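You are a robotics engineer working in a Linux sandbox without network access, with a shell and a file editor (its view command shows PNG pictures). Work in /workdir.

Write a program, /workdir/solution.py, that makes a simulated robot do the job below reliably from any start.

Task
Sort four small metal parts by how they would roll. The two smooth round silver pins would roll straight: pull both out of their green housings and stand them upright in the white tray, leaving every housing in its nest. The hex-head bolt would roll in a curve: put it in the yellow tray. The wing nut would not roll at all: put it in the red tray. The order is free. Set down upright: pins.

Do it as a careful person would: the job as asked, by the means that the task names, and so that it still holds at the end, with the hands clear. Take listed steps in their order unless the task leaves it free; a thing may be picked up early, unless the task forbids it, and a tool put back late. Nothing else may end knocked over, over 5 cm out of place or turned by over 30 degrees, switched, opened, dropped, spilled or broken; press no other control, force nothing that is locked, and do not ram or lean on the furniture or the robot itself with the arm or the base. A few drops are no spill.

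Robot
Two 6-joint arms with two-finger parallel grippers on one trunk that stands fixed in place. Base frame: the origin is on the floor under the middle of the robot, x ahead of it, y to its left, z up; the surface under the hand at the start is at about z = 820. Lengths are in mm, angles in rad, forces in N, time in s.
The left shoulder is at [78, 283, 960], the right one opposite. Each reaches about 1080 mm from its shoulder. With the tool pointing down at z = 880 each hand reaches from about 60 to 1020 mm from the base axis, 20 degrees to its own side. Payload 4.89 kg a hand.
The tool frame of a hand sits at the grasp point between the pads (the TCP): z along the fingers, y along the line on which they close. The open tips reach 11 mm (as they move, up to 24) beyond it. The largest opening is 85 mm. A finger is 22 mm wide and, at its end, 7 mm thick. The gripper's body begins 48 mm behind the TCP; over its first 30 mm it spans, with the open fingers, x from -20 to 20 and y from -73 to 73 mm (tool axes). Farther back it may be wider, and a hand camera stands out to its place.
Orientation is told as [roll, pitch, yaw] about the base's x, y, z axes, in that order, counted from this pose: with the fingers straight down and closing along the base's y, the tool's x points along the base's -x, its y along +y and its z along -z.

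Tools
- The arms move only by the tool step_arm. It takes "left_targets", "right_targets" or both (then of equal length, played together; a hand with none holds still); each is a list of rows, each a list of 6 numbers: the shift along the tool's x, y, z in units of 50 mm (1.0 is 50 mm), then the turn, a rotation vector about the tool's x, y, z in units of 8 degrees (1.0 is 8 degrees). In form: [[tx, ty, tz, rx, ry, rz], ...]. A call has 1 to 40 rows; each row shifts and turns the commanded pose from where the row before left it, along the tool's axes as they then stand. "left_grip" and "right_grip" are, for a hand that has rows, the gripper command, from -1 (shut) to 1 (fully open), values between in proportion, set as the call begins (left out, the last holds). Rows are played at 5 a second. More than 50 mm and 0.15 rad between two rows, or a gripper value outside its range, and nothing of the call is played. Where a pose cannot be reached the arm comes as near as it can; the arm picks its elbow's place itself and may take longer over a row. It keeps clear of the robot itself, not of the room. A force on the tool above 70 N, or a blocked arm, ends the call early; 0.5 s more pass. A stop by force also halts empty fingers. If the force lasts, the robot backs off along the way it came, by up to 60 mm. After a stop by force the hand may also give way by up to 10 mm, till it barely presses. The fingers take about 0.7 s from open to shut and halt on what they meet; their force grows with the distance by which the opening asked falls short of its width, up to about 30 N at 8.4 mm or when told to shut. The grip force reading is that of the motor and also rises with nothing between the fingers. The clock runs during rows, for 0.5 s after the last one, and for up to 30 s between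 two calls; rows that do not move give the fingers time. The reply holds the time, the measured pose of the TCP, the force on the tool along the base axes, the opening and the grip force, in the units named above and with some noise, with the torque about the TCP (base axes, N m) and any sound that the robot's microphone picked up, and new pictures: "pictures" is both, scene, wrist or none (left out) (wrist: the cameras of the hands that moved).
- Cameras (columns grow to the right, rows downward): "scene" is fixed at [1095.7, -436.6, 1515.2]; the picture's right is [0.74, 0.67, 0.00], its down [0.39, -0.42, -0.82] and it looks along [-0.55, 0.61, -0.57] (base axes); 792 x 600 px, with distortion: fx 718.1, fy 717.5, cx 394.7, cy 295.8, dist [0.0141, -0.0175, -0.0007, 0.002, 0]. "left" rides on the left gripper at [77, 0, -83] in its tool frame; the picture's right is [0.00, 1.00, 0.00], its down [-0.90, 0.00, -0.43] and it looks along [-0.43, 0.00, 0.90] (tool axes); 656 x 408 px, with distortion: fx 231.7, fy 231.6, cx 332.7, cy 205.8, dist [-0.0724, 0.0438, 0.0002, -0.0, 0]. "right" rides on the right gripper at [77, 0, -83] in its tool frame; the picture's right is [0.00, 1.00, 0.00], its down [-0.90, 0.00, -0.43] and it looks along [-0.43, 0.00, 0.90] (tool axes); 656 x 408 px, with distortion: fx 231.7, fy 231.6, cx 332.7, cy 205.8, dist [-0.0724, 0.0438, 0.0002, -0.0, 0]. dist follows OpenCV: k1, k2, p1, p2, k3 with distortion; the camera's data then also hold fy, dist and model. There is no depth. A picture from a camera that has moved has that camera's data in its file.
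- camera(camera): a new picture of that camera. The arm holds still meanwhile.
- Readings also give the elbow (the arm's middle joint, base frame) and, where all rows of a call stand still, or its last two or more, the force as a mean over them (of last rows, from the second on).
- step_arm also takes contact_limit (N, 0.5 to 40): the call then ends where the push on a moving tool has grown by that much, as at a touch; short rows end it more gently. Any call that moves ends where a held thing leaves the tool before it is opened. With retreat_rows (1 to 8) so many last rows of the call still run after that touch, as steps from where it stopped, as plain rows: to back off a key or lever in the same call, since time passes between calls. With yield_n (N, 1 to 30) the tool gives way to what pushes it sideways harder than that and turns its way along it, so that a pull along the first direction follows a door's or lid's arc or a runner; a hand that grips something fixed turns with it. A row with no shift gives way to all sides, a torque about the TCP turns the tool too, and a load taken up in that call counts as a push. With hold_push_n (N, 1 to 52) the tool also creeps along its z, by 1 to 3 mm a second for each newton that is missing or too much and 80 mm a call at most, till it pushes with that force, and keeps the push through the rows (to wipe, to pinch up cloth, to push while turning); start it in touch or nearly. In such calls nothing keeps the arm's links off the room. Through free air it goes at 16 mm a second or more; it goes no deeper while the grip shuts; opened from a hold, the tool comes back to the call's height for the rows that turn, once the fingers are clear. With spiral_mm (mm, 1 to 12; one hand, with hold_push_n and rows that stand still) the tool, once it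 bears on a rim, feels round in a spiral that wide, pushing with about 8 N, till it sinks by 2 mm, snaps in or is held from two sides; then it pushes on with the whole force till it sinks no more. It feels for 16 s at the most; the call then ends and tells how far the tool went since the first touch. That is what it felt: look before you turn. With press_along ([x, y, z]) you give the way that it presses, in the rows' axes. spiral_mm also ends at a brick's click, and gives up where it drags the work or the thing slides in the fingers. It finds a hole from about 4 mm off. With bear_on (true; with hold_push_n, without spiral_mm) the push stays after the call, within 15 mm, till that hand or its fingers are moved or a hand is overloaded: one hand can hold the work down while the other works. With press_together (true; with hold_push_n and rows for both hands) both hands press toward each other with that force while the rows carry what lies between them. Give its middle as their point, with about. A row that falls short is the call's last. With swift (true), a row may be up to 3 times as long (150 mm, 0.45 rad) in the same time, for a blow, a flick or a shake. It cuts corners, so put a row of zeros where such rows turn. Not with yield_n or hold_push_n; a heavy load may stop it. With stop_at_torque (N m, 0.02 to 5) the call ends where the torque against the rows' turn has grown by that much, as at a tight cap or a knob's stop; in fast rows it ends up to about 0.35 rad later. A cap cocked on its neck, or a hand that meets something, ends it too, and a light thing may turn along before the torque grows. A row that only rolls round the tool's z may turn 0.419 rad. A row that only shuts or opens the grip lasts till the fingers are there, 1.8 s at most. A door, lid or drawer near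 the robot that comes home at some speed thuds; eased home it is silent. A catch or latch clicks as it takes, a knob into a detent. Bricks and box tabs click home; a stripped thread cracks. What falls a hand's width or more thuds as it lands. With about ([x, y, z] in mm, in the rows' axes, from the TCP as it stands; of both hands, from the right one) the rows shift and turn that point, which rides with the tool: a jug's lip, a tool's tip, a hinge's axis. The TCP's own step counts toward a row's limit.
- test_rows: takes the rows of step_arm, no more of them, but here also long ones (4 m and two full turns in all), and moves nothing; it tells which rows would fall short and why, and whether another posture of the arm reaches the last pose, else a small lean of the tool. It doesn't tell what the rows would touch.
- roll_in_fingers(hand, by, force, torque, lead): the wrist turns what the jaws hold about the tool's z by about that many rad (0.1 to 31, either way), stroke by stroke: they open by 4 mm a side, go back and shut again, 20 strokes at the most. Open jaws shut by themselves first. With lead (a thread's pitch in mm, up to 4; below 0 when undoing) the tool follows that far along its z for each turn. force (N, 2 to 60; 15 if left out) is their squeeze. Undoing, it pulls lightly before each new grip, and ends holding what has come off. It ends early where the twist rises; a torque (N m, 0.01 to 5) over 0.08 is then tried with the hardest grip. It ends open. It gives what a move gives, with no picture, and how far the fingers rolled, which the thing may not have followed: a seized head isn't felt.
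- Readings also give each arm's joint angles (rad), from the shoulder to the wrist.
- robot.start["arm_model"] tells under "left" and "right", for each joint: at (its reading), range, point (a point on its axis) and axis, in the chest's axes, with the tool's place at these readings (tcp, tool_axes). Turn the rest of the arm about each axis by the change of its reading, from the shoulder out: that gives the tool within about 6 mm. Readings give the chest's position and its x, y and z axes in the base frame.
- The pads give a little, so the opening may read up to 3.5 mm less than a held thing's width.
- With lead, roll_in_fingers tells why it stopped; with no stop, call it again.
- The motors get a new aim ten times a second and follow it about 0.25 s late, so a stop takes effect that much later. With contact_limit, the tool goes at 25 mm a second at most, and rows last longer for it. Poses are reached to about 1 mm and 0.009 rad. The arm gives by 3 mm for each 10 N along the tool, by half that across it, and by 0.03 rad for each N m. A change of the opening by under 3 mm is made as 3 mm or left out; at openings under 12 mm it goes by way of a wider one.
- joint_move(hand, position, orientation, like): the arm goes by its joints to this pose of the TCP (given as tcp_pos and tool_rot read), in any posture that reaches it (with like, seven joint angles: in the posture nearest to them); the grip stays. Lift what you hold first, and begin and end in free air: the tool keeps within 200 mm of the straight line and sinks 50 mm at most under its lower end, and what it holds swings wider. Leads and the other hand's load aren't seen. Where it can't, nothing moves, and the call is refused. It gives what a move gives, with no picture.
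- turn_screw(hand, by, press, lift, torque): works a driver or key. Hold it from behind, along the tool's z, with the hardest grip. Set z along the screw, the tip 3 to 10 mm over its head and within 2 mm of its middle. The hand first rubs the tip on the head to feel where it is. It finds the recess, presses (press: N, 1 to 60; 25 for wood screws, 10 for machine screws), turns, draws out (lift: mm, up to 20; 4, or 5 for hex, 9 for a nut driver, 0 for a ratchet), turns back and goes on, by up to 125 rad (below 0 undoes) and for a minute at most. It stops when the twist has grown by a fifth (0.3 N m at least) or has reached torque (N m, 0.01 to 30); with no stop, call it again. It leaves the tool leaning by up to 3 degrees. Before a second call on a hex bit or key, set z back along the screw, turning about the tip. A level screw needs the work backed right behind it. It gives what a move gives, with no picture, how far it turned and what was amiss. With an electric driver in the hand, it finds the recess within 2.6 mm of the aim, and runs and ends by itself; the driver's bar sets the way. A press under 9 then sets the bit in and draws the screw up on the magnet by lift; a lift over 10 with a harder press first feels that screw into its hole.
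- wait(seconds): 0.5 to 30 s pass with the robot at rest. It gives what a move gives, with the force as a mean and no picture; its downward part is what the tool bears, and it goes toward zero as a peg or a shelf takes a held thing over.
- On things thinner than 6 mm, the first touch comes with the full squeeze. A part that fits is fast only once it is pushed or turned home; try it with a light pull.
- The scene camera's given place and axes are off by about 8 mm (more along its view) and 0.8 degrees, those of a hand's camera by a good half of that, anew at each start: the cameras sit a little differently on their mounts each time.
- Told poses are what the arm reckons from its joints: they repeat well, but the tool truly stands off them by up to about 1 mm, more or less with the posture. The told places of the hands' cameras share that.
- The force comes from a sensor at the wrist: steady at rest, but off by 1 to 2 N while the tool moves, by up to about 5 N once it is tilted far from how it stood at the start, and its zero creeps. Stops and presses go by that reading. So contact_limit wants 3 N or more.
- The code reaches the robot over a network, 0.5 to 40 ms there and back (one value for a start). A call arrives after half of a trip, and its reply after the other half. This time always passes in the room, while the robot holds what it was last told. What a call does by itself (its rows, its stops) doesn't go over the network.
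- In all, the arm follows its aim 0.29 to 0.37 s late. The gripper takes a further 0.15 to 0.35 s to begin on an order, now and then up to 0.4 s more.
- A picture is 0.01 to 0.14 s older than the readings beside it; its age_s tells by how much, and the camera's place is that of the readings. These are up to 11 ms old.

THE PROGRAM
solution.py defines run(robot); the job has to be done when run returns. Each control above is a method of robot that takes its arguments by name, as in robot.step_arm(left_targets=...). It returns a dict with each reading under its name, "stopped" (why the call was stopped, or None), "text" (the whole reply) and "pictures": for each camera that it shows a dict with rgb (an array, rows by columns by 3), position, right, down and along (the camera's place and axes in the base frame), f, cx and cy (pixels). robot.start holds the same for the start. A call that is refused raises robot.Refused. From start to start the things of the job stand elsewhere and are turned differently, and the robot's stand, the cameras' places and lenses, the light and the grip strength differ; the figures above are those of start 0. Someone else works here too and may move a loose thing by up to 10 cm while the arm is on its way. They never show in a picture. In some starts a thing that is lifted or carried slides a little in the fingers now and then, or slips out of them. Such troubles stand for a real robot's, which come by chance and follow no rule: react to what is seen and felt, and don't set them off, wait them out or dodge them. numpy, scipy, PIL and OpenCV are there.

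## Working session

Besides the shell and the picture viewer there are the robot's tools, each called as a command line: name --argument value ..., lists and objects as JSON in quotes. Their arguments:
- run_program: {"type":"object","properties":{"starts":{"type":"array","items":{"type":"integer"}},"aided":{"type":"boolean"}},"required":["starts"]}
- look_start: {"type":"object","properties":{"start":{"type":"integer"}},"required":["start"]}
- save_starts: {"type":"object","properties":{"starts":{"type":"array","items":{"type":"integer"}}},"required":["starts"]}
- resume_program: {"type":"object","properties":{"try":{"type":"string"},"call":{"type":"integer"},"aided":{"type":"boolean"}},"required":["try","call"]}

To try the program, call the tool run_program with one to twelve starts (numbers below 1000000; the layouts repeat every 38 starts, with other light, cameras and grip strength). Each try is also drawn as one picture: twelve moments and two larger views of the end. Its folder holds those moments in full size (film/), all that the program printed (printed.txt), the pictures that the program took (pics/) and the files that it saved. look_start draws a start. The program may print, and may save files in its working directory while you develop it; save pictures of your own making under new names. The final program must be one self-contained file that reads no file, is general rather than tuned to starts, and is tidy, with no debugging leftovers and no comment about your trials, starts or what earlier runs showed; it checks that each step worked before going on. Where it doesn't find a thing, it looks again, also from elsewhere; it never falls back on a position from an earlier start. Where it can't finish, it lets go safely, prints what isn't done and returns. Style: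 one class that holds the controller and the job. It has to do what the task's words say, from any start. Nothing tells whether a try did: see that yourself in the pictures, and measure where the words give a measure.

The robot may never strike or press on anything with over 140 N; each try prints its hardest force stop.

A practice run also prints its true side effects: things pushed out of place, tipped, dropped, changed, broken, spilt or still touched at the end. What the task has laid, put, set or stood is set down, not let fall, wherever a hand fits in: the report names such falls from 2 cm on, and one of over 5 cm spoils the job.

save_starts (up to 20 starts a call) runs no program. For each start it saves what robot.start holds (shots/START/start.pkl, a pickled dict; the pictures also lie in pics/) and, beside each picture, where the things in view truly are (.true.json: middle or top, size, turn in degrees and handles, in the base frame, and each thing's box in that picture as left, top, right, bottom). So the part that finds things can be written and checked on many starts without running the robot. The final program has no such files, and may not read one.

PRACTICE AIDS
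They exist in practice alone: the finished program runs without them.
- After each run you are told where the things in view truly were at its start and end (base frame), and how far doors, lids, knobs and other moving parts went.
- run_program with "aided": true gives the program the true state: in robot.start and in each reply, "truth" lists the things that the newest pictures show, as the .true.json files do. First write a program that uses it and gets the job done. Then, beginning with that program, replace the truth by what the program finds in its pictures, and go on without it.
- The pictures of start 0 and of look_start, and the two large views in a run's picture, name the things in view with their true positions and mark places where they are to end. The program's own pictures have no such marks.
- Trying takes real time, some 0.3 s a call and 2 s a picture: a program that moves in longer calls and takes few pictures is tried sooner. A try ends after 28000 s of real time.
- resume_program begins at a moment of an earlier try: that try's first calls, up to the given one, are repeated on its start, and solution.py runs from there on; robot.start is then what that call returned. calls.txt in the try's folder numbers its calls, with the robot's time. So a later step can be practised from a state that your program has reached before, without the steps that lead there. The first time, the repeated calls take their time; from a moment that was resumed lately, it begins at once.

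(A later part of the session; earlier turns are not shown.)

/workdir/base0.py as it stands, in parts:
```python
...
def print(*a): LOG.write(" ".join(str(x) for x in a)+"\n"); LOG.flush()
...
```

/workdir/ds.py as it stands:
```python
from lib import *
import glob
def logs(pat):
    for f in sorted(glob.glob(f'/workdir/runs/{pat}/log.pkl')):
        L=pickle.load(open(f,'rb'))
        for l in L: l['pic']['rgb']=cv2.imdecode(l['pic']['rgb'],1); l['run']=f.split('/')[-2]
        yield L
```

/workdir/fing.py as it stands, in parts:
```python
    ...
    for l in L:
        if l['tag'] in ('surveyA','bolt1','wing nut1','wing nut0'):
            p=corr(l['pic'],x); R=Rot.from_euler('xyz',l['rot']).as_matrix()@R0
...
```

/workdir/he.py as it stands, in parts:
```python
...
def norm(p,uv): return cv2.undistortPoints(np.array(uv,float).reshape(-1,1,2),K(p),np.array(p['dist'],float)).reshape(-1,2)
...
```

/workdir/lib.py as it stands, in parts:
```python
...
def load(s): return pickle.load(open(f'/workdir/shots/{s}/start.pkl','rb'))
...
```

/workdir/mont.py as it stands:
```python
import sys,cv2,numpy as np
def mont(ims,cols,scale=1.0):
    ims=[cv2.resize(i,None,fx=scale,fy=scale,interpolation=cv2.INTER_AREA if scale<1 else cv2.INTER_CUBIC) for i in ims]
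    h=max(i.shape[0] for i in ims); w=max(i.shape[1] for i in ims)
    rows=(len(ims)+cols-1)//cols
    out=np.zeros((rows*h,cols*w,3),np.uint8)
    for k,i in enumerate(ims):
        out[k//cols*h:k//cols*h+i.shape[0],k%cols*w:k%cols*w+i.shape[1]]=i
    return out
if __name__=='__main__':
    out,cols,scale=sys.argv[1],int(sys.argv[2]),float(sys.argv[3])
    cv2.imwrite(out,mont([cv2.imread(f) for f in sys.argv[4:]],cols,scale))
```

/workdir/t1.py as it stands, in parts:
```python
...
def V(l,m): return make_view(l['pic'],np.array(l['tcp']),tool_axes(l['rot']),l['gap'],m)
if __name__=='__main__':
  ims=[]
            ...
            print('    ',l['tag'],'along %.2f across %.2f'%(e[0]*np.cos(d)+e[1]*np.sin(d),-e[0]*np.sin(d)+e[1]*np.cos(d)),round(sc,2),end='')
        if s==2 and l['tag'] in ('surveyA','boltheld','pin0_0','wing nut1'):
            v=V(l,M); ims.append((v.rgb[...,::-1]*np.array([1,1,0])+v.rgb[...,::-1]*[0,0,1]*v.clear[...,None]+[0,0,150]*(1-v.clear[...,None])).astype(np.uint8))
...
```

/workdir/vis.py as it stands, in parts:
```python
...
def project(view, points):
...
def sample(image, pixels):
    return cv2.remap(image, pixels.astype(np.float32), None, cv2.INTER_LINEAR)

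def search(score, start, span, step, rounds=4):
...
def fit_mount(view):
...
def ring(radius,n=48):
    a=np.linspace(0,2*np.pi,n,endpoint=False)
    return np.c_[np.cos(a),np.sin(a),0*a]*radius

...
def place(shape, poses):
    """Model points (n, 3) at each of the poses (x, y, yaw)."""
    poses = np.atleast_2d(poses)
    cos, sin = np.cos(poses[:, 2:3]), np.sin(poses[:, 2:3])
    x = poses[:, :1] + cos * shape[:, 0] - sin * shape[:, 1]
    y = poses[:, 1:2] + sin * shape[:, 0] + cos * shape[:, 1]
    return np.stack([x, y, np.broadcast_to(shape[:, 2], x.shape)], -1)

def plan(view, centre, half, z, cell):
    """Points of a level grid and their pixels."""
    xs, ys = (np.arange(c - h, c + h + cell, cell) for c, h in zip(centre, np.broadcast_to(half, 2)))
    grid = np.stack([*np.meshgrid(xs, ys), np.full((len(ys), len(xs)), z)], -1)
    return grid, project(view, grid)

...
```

View /workdir/v/m1.png

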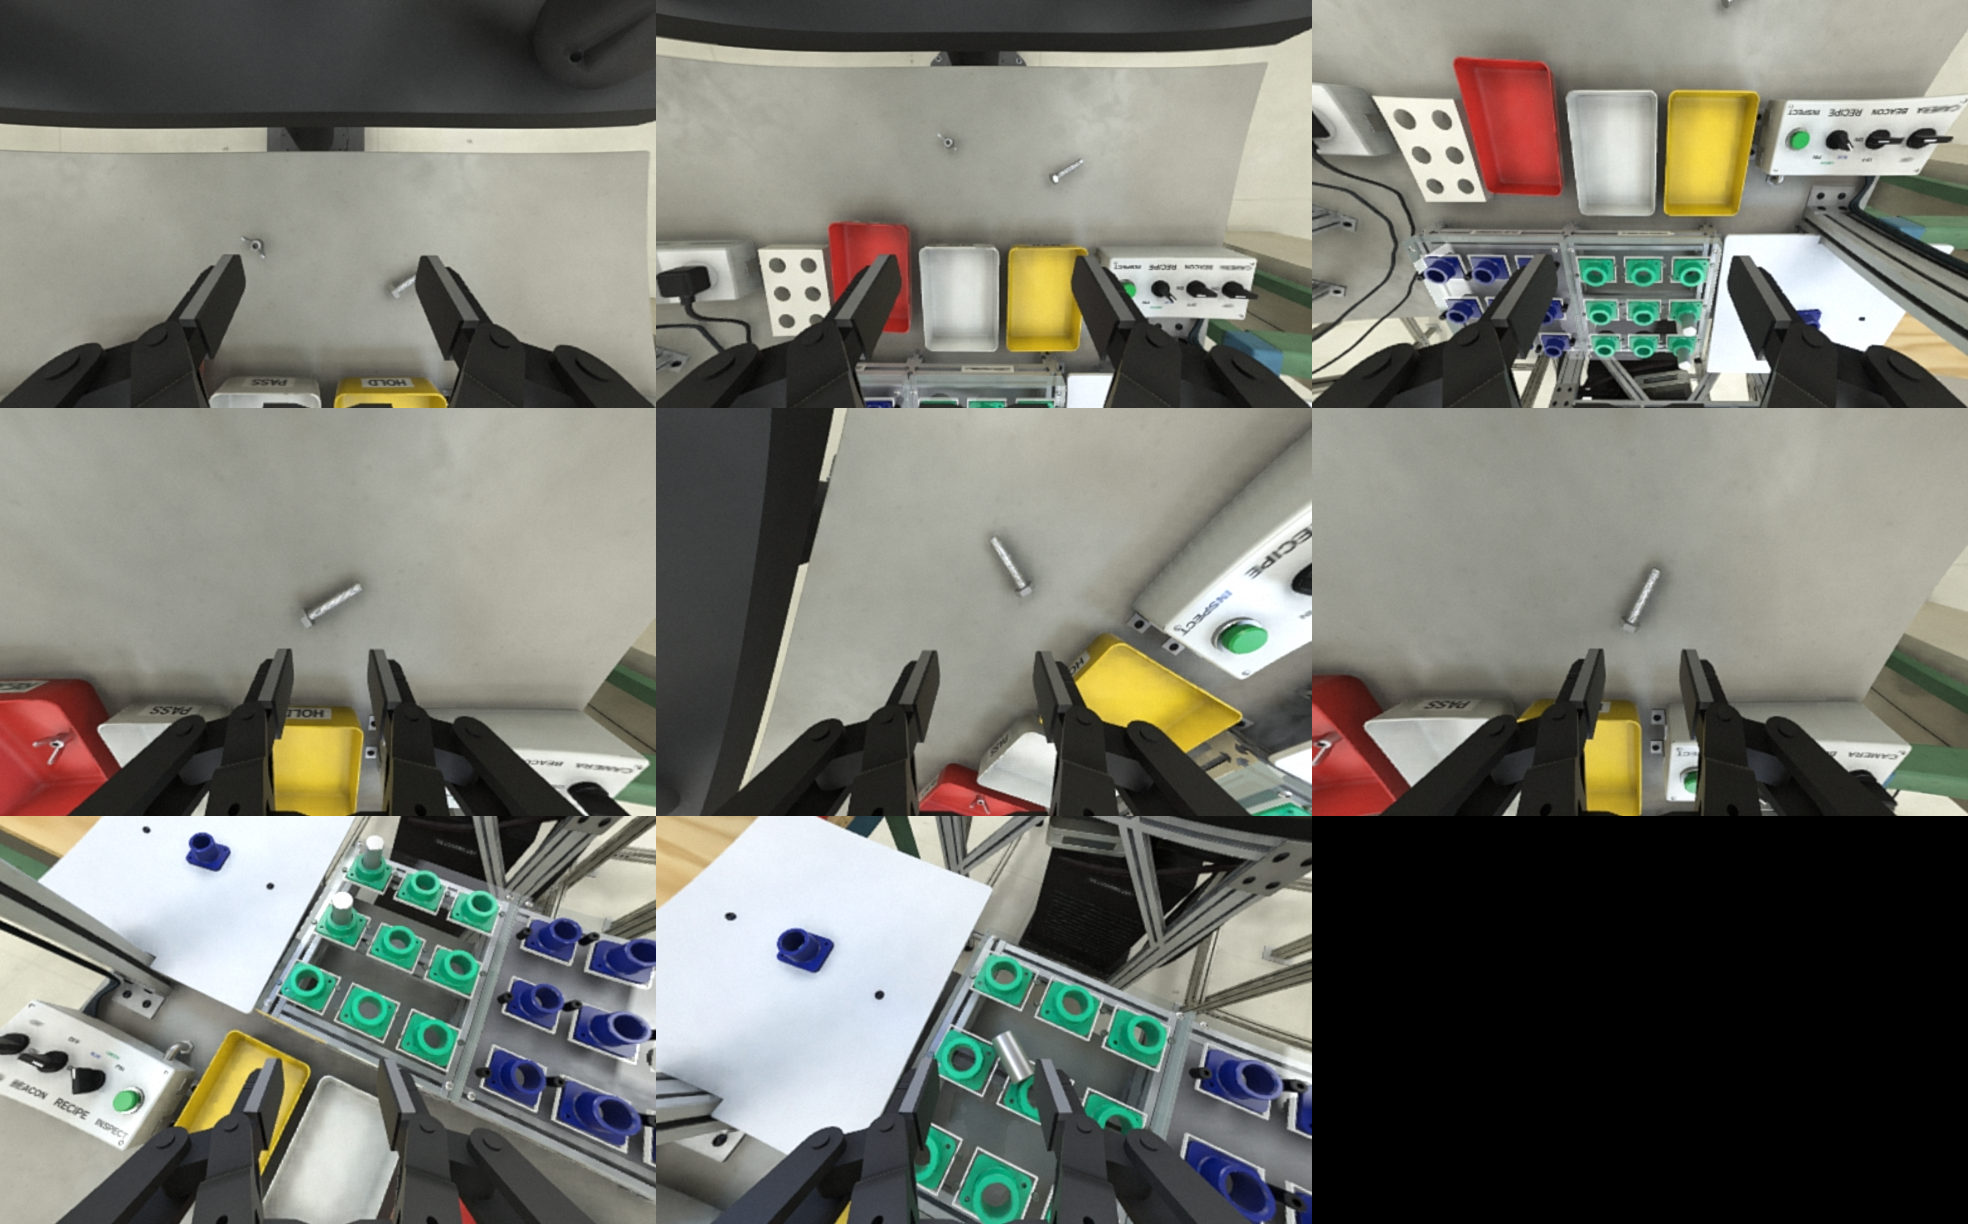

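View /workdir/start0/pics/000_scene.png

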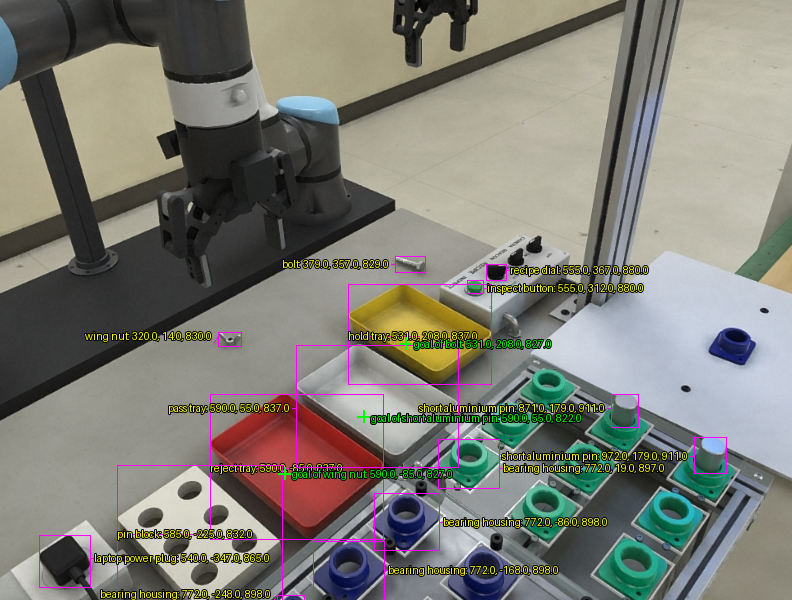

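```bash
cd /workdir && grep -h "EVENT held" runs/005_*/log.txt | cut -c1-120 | sed 's/array//g' | awk '{printf "%s | ", substr($0,12)} NR%3==0{print ""}'; cat > t4.py <<'E'
from t1 import *
ims=[];im2=[]
for L in logs('005_*'):
    for l in L:
        if l['tag'] in('pin1_done',):
            ims.append(l['pic']['rgb'][100:340,210:450,::-1].copy())
        if l['tag'] in('pin0_over',):
            im2.append(l['pic']['rgb'][170:410,210:450,::-1].copy())
cv2.imwrite('v/m1.png',mont(ims+im2[:6],6,1.3))
E
python t4.py
```

```text
wing nut [  0.3   0.3 -17.5] 1  | bolt [ -0.6  -0.6 -18.2] 56  | pin [(([ -0.4,   0.6, -26.6]), 1)] | 
wing nut [  0.4   0.9 -17.9] 0  | bolt [ -0.3   1.1 -19.2] 0  | pin [(([  0.6,   0.4, -26.8]), 0)] | 
pin [(([ -0.1,   0.2, -25.8]), 1)] | wing nut [ -0.5   0.4 -17.5] 0  | bolt [ -0.2  -0.6 -17.5] 1  | 
pin [(([  0.2,   0.3, -27. ]), 1)] | pin [(([  1. ,   1.4, -25.5]), 1)] | wing nut [  0.8  -0.1 -17.2] 0  | 
bolt [ -0.2  -0.3 -18.1] 1  | pin [(([  0.2,   0.5, -24.7]), 2)] | pin [(([ -0.1,  -0.1, -28.5]), 0)] | 
wing nut [ -0.6  -0.7 -16.6] 0  | bolt [  0.2  -1.4 -17.4] 1  | pin [(([ -0.2,  -0.4, -26.4]), 0)] | 
pin [(([  0.7,  -0.4, -26. ]), 0)] | wing nut [ -0.9  -0.2 -17.4] 2  | bolt [  1.    0.5 -18.1] 0  | 
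pin [(([  0.8,   0.2, -25.9]), 0)] | pin [(([ -0.3,  -0. , -26.1]), 0)] | wing nut [  0.5  -0.4 -17.5] 0  | 
wing nut [  0.5  -0.6 -17. ] 0  | bolt [  0.   -0.4 -18.3] 1  | pin [(([  0.6,   0.6, -26.2]), 1)] | 
pin [(([  0.1,  -0.1, -24.6]), 0)] | wing nut [  1.6   0.5 -18.2] 0  | bolt [  1.4   1.  -18.3] 2  | 
pin [(([ -0.1,   1. , -26.2]), 0)] | pin [(([ -0.9,  -0.1, -25.5]), 0)] | wing nut [ -0.5   0.1 -18. ] 0  | 
bolt [ -1.1  -0.9 -22.8] 172  | pin [(([  0.2,   0.2, -26.4]), 1)] | wing nut [ -0.5  -0.1 -16.8] 0  | 
pin [(([  0.1,  -0.6, -26. ]), 0)] | pin [(([  1.1,  -0.8, -24.6]), 1)] | wing nut [ -0.4   0.2 -16. ] 0  | 
bolt [ -0.5  -0.3 -19. ] 0  | pin [(([  0.1,   0.8, -26.3]), 0)] | pin [(([  0.3,   0.1, -25.4]), 1)] | 
```

View /workdir/v/m1.png

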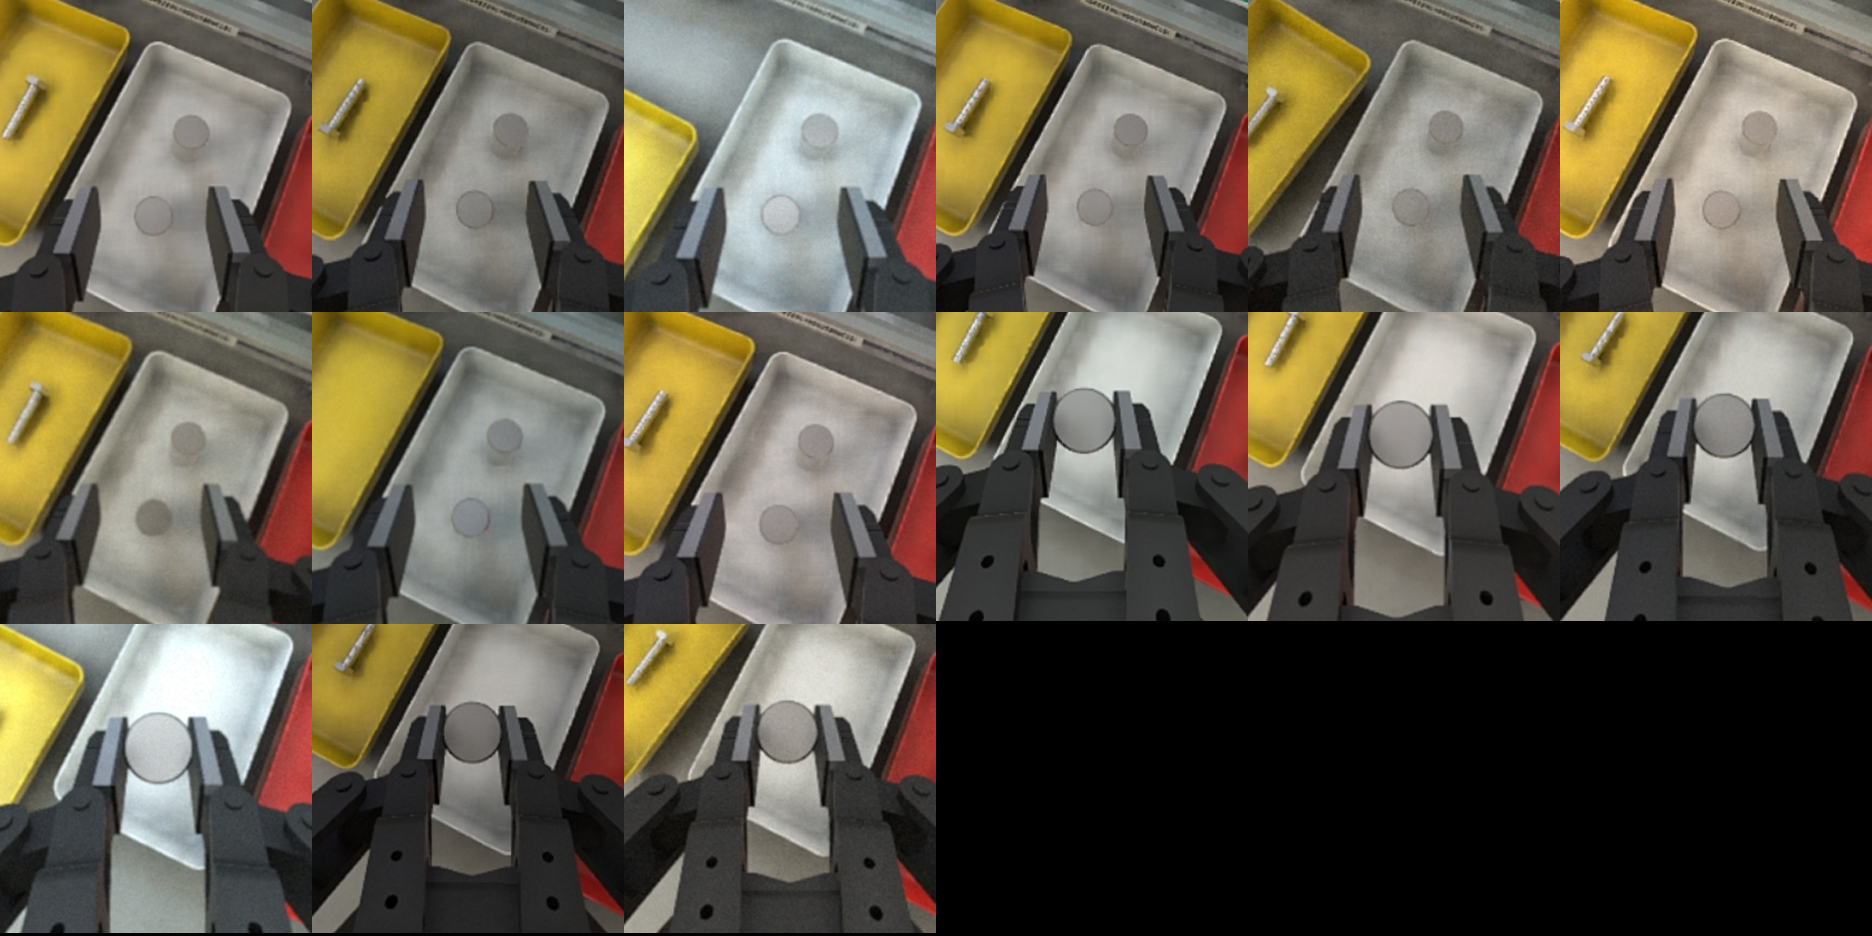

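```bash
cd /workdir && cat > t5.py <<'E'
from t1 import *
def cache():
    out=[]
    for pat in ('004_*','005_*'):
      for L in logs(pat):
        c=[l for l in L if l['tag'] in('calib','surveyA')][0]
        M,sc=fit_mount(V(c,np.zeros(4)))
        for l in L: l['M']=M
        out.append(L)
    pickle.dump(out,open('cache.pkl','wb'))
def edge(view):
    lg=cv2.GaussianBlur(np.log(view.rgb.mean(2)+20),(0,0),0.8)
    return np.hypot(cv2.Sobel(lg,cv2.CV_32F,1,0),cv2.Sobel(lg,cv2.CV_32F,0,1))/8
if __name__=='__main__':
    cache()
    A=pickle.load(open('cache.pkl','rb')); ims=[]
    for L in A[6:]:
        for l in L:
            if l['tag'] in('bolt0','wing nut0','wing nut1','surveyA'):
                v=V(l,l['M']); e=edge(v)
                for t in l['truth']:
                    if t['name'] in('bolt','wing nut') and (l['tag']=='surveyA' or l['tag'].startswith(t['name'])):
                        g,px=plan(v,t['centre'][:2],40,828,0.8)
                        a=sample(v.rgb,px)[...,::-1]; b=np.clip(sample(e,px)*4000,0,255)
                        ims.append(np.vstack([a,np.dstack([b]*3)]).astype(np.uint8))
    cv2.imwrite('v/m1.png',mont(ims,18,1))
E
python t5.py
```

```text
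(no output)
```

View /workdir/v/m1.png

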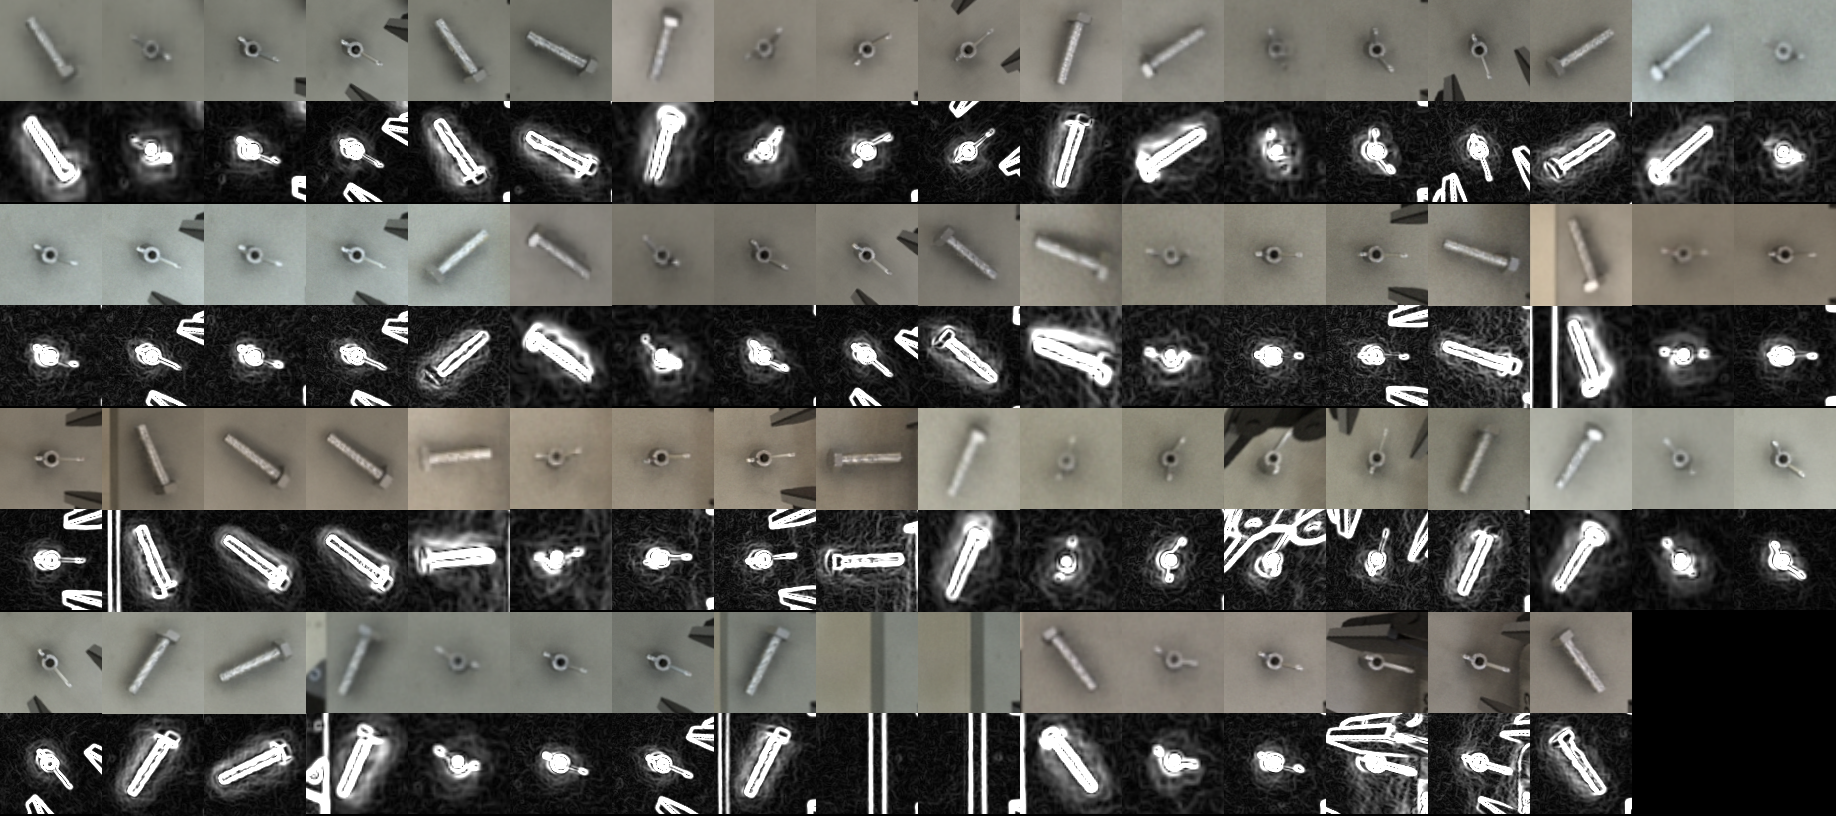

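```bash
cd /workdir && cat > vis2.py <<'E'
from vis import *
def line(a,b,n=8): return np.linspace(a,b,n)
def both(points,axis):
    flip=np.ones(3); flip[axis]=-1
    return [points,points*flip]
def roughness(view):
    light=cv2.GaussianBlur(np.log(view.rgb.max(2)+20),(0,0),0.8)
    slope=np.hypot(cv2.Sobel(light,cv2.CV_32F,1,0),cv2.Sobel(light,cv2.CV_32F,0,1))/8
    slope=cv2.GaussianBlur(slope,(0,0),0.7)
    return slope**2/(slope**2+0.04**2)
def part_shape(name):
    """groups of 12 points: middle, two halves, two flanks, two ends"""
    def pair(a,b): return np.vstack(both(line(a,b,6),1))
    if name=='bolt':
        middle=pair([-7,4,827],[7,4,827]); half=pair([11,4,827],[27,4,827])
        flank=line([-27,14,823],[27,14,823],12); end=pair([37,1,825],[41,7,825])
    else:
        middle=ring(4.5,12)+[0,0,829]; half=pair([9,1,832],[17,1,838])
        flank=np.vstack(both(line([16,8,830],[2,15,825],6),0)); end=pair([27,1,830],[29,7,830])
    return np.vstack([middle,*both(half,0),*both(flank,1),*both(end,0)])
def find_parts(view,name,centre,half,clear=None):
    clear=view.clear if clear is None else clear
    rough=roughness(view)*clear
    shape=part_shape(name)
    def score(poses):
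        px=project(view,place(shape,poses))
        g=sample(rough,px).reshape(-1,7,12).mean(2)
        return g[:,:3].mean(1)-g[:,3:5].mean(1)-0.5*g[:,5:].mean(1)-0.5*g[:,5:].min(1)
    grid,px=plan(view,centre,np.add(half,0),828,2.0)
    flat=sample(rough,px)
    spots=cv2.GaussianBlur(flat,(0,0),3)-1.5*cv2.GaussianBlur(flat,(0,0),14)
    fits=[]
    for _ in range(12):
        _,v,_,(c,r)=cv2.minMaxLoc(spots)
        if v<0.05: break
        cv2.circle(spots,(c,r),12,0.0,-1)
        pose,_=search(score,[*grid[r,c,:2],0],[24,24,np.pi/2],[3,3,np.pi/20],1)
        pose,value=search(score,pose,[3,3,0.16],[1.5,1.5,0.04],3)
        fits.append((value,pose))
    return sorted(fits,key=lambda f:-f[0])
E
cat > t6.py <<'E'
from t1 import *
from vis2 import *
import collections
A=pickle.load(open('cache.pkl','rb')); S=collections.defaultdict(list); t0=time.time(); n=0
for L in A:
    for l in L:
        tag=l['tag']
        for name in('bolt','wing nut'):
            if tag in('surveyA','calib',name+'0',name+'1'):
                T=[t for t in l['truth'] if t['name']==name]
                if not T or T[0]['centre'][2]<800: continue
                t=T[0]; v=V(l,l['M']); c=np.array(t['centre'])
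                if sample(v.clear,project(v,(ring(25)+c)[None])).min()<1: continue
                f=find_parts(v,name,*(([450,50],[250,480]) if tag in('surveyA','calib') else (l['tcp'][:2],130))); n+=1
                good=[x for x in f if np.linalg.norm(x[1][:2]-c[:2])<15]; bad=[x for x in f if np.linalg.norm(x[1][:2]-c[:2])>35]
                if not good: print('MISS',l['run'],tag,name,c); continue
                s,p=good[0]; a=np.radians(t['yaw']); e=p[:2]-c[:2]
                S[name,tag].append([s,bad[0][0] if bad else 0,s-(bad[0][0] if bad else 0),e@[np.cos(a),np.sin(a)],e@[-np.sin(a),np.cos(a)],(np.degrees(p[2]-a)+90)%180-90])
                if bad and s-bad[0][0]<0.1: print(l['run'],tag,name,round(s,2),c,'bad',round(bad[0][0],2),bad[0][1])
for k,v in S.items(): v=np.array(v); print(k,len(v),'\n  min',v.min(0),'\n  max',v.max(0))
print((time.time()-t0)/n)
E
python t6.py
```

```text
004_start16 surveyA bolt 0.53 [357.  82. 829.] bad 0.57 [635.   -73.88  -0.26]
004_start16 surveyA wing nut 0.55 [305. -77. 830.] bad 0.63 [622.25 -72.38  -0.52]
004_start16 wing nut0 wing nut 0.62 [305. -77. 830.] bad 0.58 [225.25  17.85  -1.59]
004_start18 surveyA bolt 0.49 [495. 174. 829.] bad 0.63 [260.88 212.     1.49]
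004_start2 surveyA bolt 0.42 [424. -40. 829.] bad 0.51 [600.38 417.25   1.26]
004_start2 surveyA wing nut 0.54 [375. -45. 830.] bad 0.62 [ 590.25 -257.75   -1.55]
004_start4 surveyA wing nut 0.6 [406. -18. 830.] bad 0.67 [209.75   0.5    0.75]
004_start6 surveyA bolt 0.39 [370.  57. 829.] bad 0.55 [592.   -70.5   -0.11]
004_start8 surveyA bolt 0.52 [405. 173. 829.] bad 0.54 [613.75 -77.38  -0.23]
004_start8 surveyA wing nut 0.42 [404. -52. 830.] bad 0.68 [ 596.12 -263.      1.66]
005_start11 surveyA bolt 0.49 [368. -86. 829.] bad 0.47 [192.5  468.12  -1.07]
005_start11 surveyA wing nut 0.54 [326. -26. 830.] bad 0.71 [197.   468.12  -1.1 ]
005_start12 surveyA bolt 0.54 [379. 237. 829.] bad 0.48 [195.5  463.5   -1.07]
005_start12 surveyA wing nut 0.56 [329. -62. 830.] bad 0.68 [203.75 451.12  -1.13]
005_start12 wing nut0 wing nut 0.64 [329. -62. 830.] bad 0.58 [219.68 -27.3   -1.36]
005_start13 surveyA bolt 0.56 [353. 208. 829.] bad 0.56 [ 646.75 -440.5     1.33]
005_start13 surveyA wing nut 0.36 [398.  46. 830.] bad 0.75 [200.   459.12  -1.08]
005_start14 calib bolt 0.55 [325. 130. 829.] bad 0.5 [409.88 153.62  -1.62]
005_start14 surveyA wing nut 0.53 [335. -21. 830.] bad 0.73 [201.5  456.    -1.15]
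005_start17 surveyA bolt 0.51 [341. 220. 829.] bad 0.51 [ 636.5  -440.5     1.24]
005_start17 surveyA wing nut 0.62 [ 313. -111.  830.] bad 0.72 [196.62 468.62  -1.08]
005_start19 surveyA bolt 0.38 [454. 354. 829.] bad 0.69 [ 642.   -451.38   -1.62]
005_start19 surveyA wing nut 0.63 [305. -51. 830.] bad 0.73 [ 582.12 -254.5     1.45]
005_start19 bolt0 bolt 0.62 [454. 354. 829.] bad 0.53 [566.7  372.4   -1.55]
005_start21 calib bolt 0.48 [246. 193. 829.] bad 0.41 [406.5    3.75  -0.34]
005_start21 surveyA bolt 0.48 [246. 193. 829.] bad 0.69 [ 649.25 -451.38    1.44]
005_start21 surveyA wing nut 0.44 [405.   5. 830.] bad 0.67 [203.   454.12  -1.12]
005_start21 wing nut0 wing nut 0.64 [405.   5. 830.] bad 0.62 [530.8  -30.03   0.4 ]
005_start21 bolt0 bolt 0.64 [246. 193. 829.] bad 0.56 [189.   265.52   1.31]
005_start22 surveyA bolt 0.48 [459. 274. 829.] bad 0.66 [ 635.25 -439.5     1.38]
005_start22 surveyA wing nut 0.59 [433. -56. 830.] bad 0.68 [565.12 342.5    1.59]
005_start22 wing nut0 wing nut 0.67 [433. -56. 830.] bad 0.57 [521.38 -80.15   0.56]
005_start22 bolt0 bolt 0.56 [459. 274. 829.] bad 0.56 [566.15 255.95   1.57]
005_start3 surveyA bolt 0.44 [411. 221. 829.] bad 0.63 [630.   -19.12   0.01]
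005_start3 surveyA wing nut 0.4 [348. -23. 830.] bad 0.71 [ 575.62 -252.25   -1.44]
005_start5 surveyA bolt 0.56 [377. 175. 829.] bad 0.47 [ 595.88 -274.62   -0.69]
005_start5 surveyA wing nut 0.56 [335. -12. 830.] bad 0.78 [ 580.88 -257.75   -1.35]
005_start7 calib bolt 0.49 [248. -35. 829.] bad 0.41 [ 197.25 -272.38   -1.66]
MISS 005_start7 surveyA bolt [248. -35. 829.]
005_start7 surveyA wing nut 0.59 [336. -70. 830.] bad 0.66 [202.25 454.88  -1.1 ]
005_start7 bolt0 bolt 0.62 [248. -35. 829.] bad 0.53 [191.07  69.5    1.41]
005_start9 surveyA bolt 0.49 [265. -27. 829.] bad 0.48 [590.75 347.75   0.66]
005_start9 surveyA wing nut 0.61 [406. -35. 830.] bad 0.7 [202.62 458.25  -1.06]
('bolt', 'surveyA') 16 
  min [ 0.38  0.41 -0.3  -7.27 -1.89 -3.85] 
  max [0.56 0.69 0.13 7.98 8.41 7.57]
('wing nut', 'surveyA') 16 
  min [ 0.36  0.62 -0.39 -2.63 -1.93 -5.57] 
  max [ 0.63  0.78 -0.07  3.55  3.19  8.84]
('bolt', 'bolt0') 22 
  min [ 0.49  0.28  0.   -3.55 -1.44 -4.43] 
  max [0.65 0.56 0.29 4.37 2.11 3.72]
('bolt', 'bolt1') 2 
  min [ 0.63  0.29  0.33 -7.51 -2.49 -1.85] 
  max [ 0.68  0.3   0.39  2.92 -0.64  0.58]
('wing nut', 'wing nut0') 19 
  min [ 0.57  0.27  0.02 -2.24 -1.2  -5.58] 
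  max [0.69 0.62 0.32 2.56 1.83 6.45]
('wing nut', 'calib') 3 
  min [ 0.65  0.52  0.13 -0.73 -1.34 -2.  ] 
  max [0.69 0.53 0.17 0.74 0.17 1.71]
('bolt', 'calib') 4 
  min [ 0.48  0.38  0.05 -3.84 -0.78 -2.56] 
  max [0.55 0.5  0.14 0.22 2.11 2.85]
0.8382258185421128
```

```bash
cd /workdir && cat > t7.py <<'E'
from t1 import *
from vis2 import *
A=pickle.load(open('cache.pkl','rb')); ims=[]
xs=np.arange(-42,42.1,.5); ys=np.arange(-22,22.1,.5); X,Y=np.meshgrid(xs,ys)
for name,z in(('bolt',828),('wing nut',830)):
  for tag in ('surveyA',name+'0',name+'1'):
    P=[]
    for L in A:
      for l in L:
        if l['tag']!=tag: continue
        T=[t for t in l['truth'] if t['name']==name]
        if not T or T[0]['centre'][2]<800 or T[0]['tilt']>5: continue
        t=T[0]; v=V(l,l['M']); c=t['centre']
        lg=np.log(v.rgb.max(2)+10)
        pts=place(np.c_[X.ravel(),Y.ravel(),X.ravel()*0+z],[c[0],c[1],np.radians(t['yaw'])]).reshape(*X.shape,3)
        p=sample(lg,project(v,pts)); P.append(np.tanh((p-np.median(p))/0.2))
    P=np.array(P); print(name,tag,len(P))
    for q in (P.mean(0),P[0],P[5],P[9]): ims.append(np.dstack([np.clip(128+q*127,0,255)]*3).astype(np.uint8))
cv2.imwrite('v/m1.png',mont(ims,4,2))
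E
python t7.py
```

```text
bolt surveyA 18
bolt bolt0 18
bolt bolt1 19
wing nut surveyA 18
wing nut wing nut0 19
wing nut wing nut1 21
```

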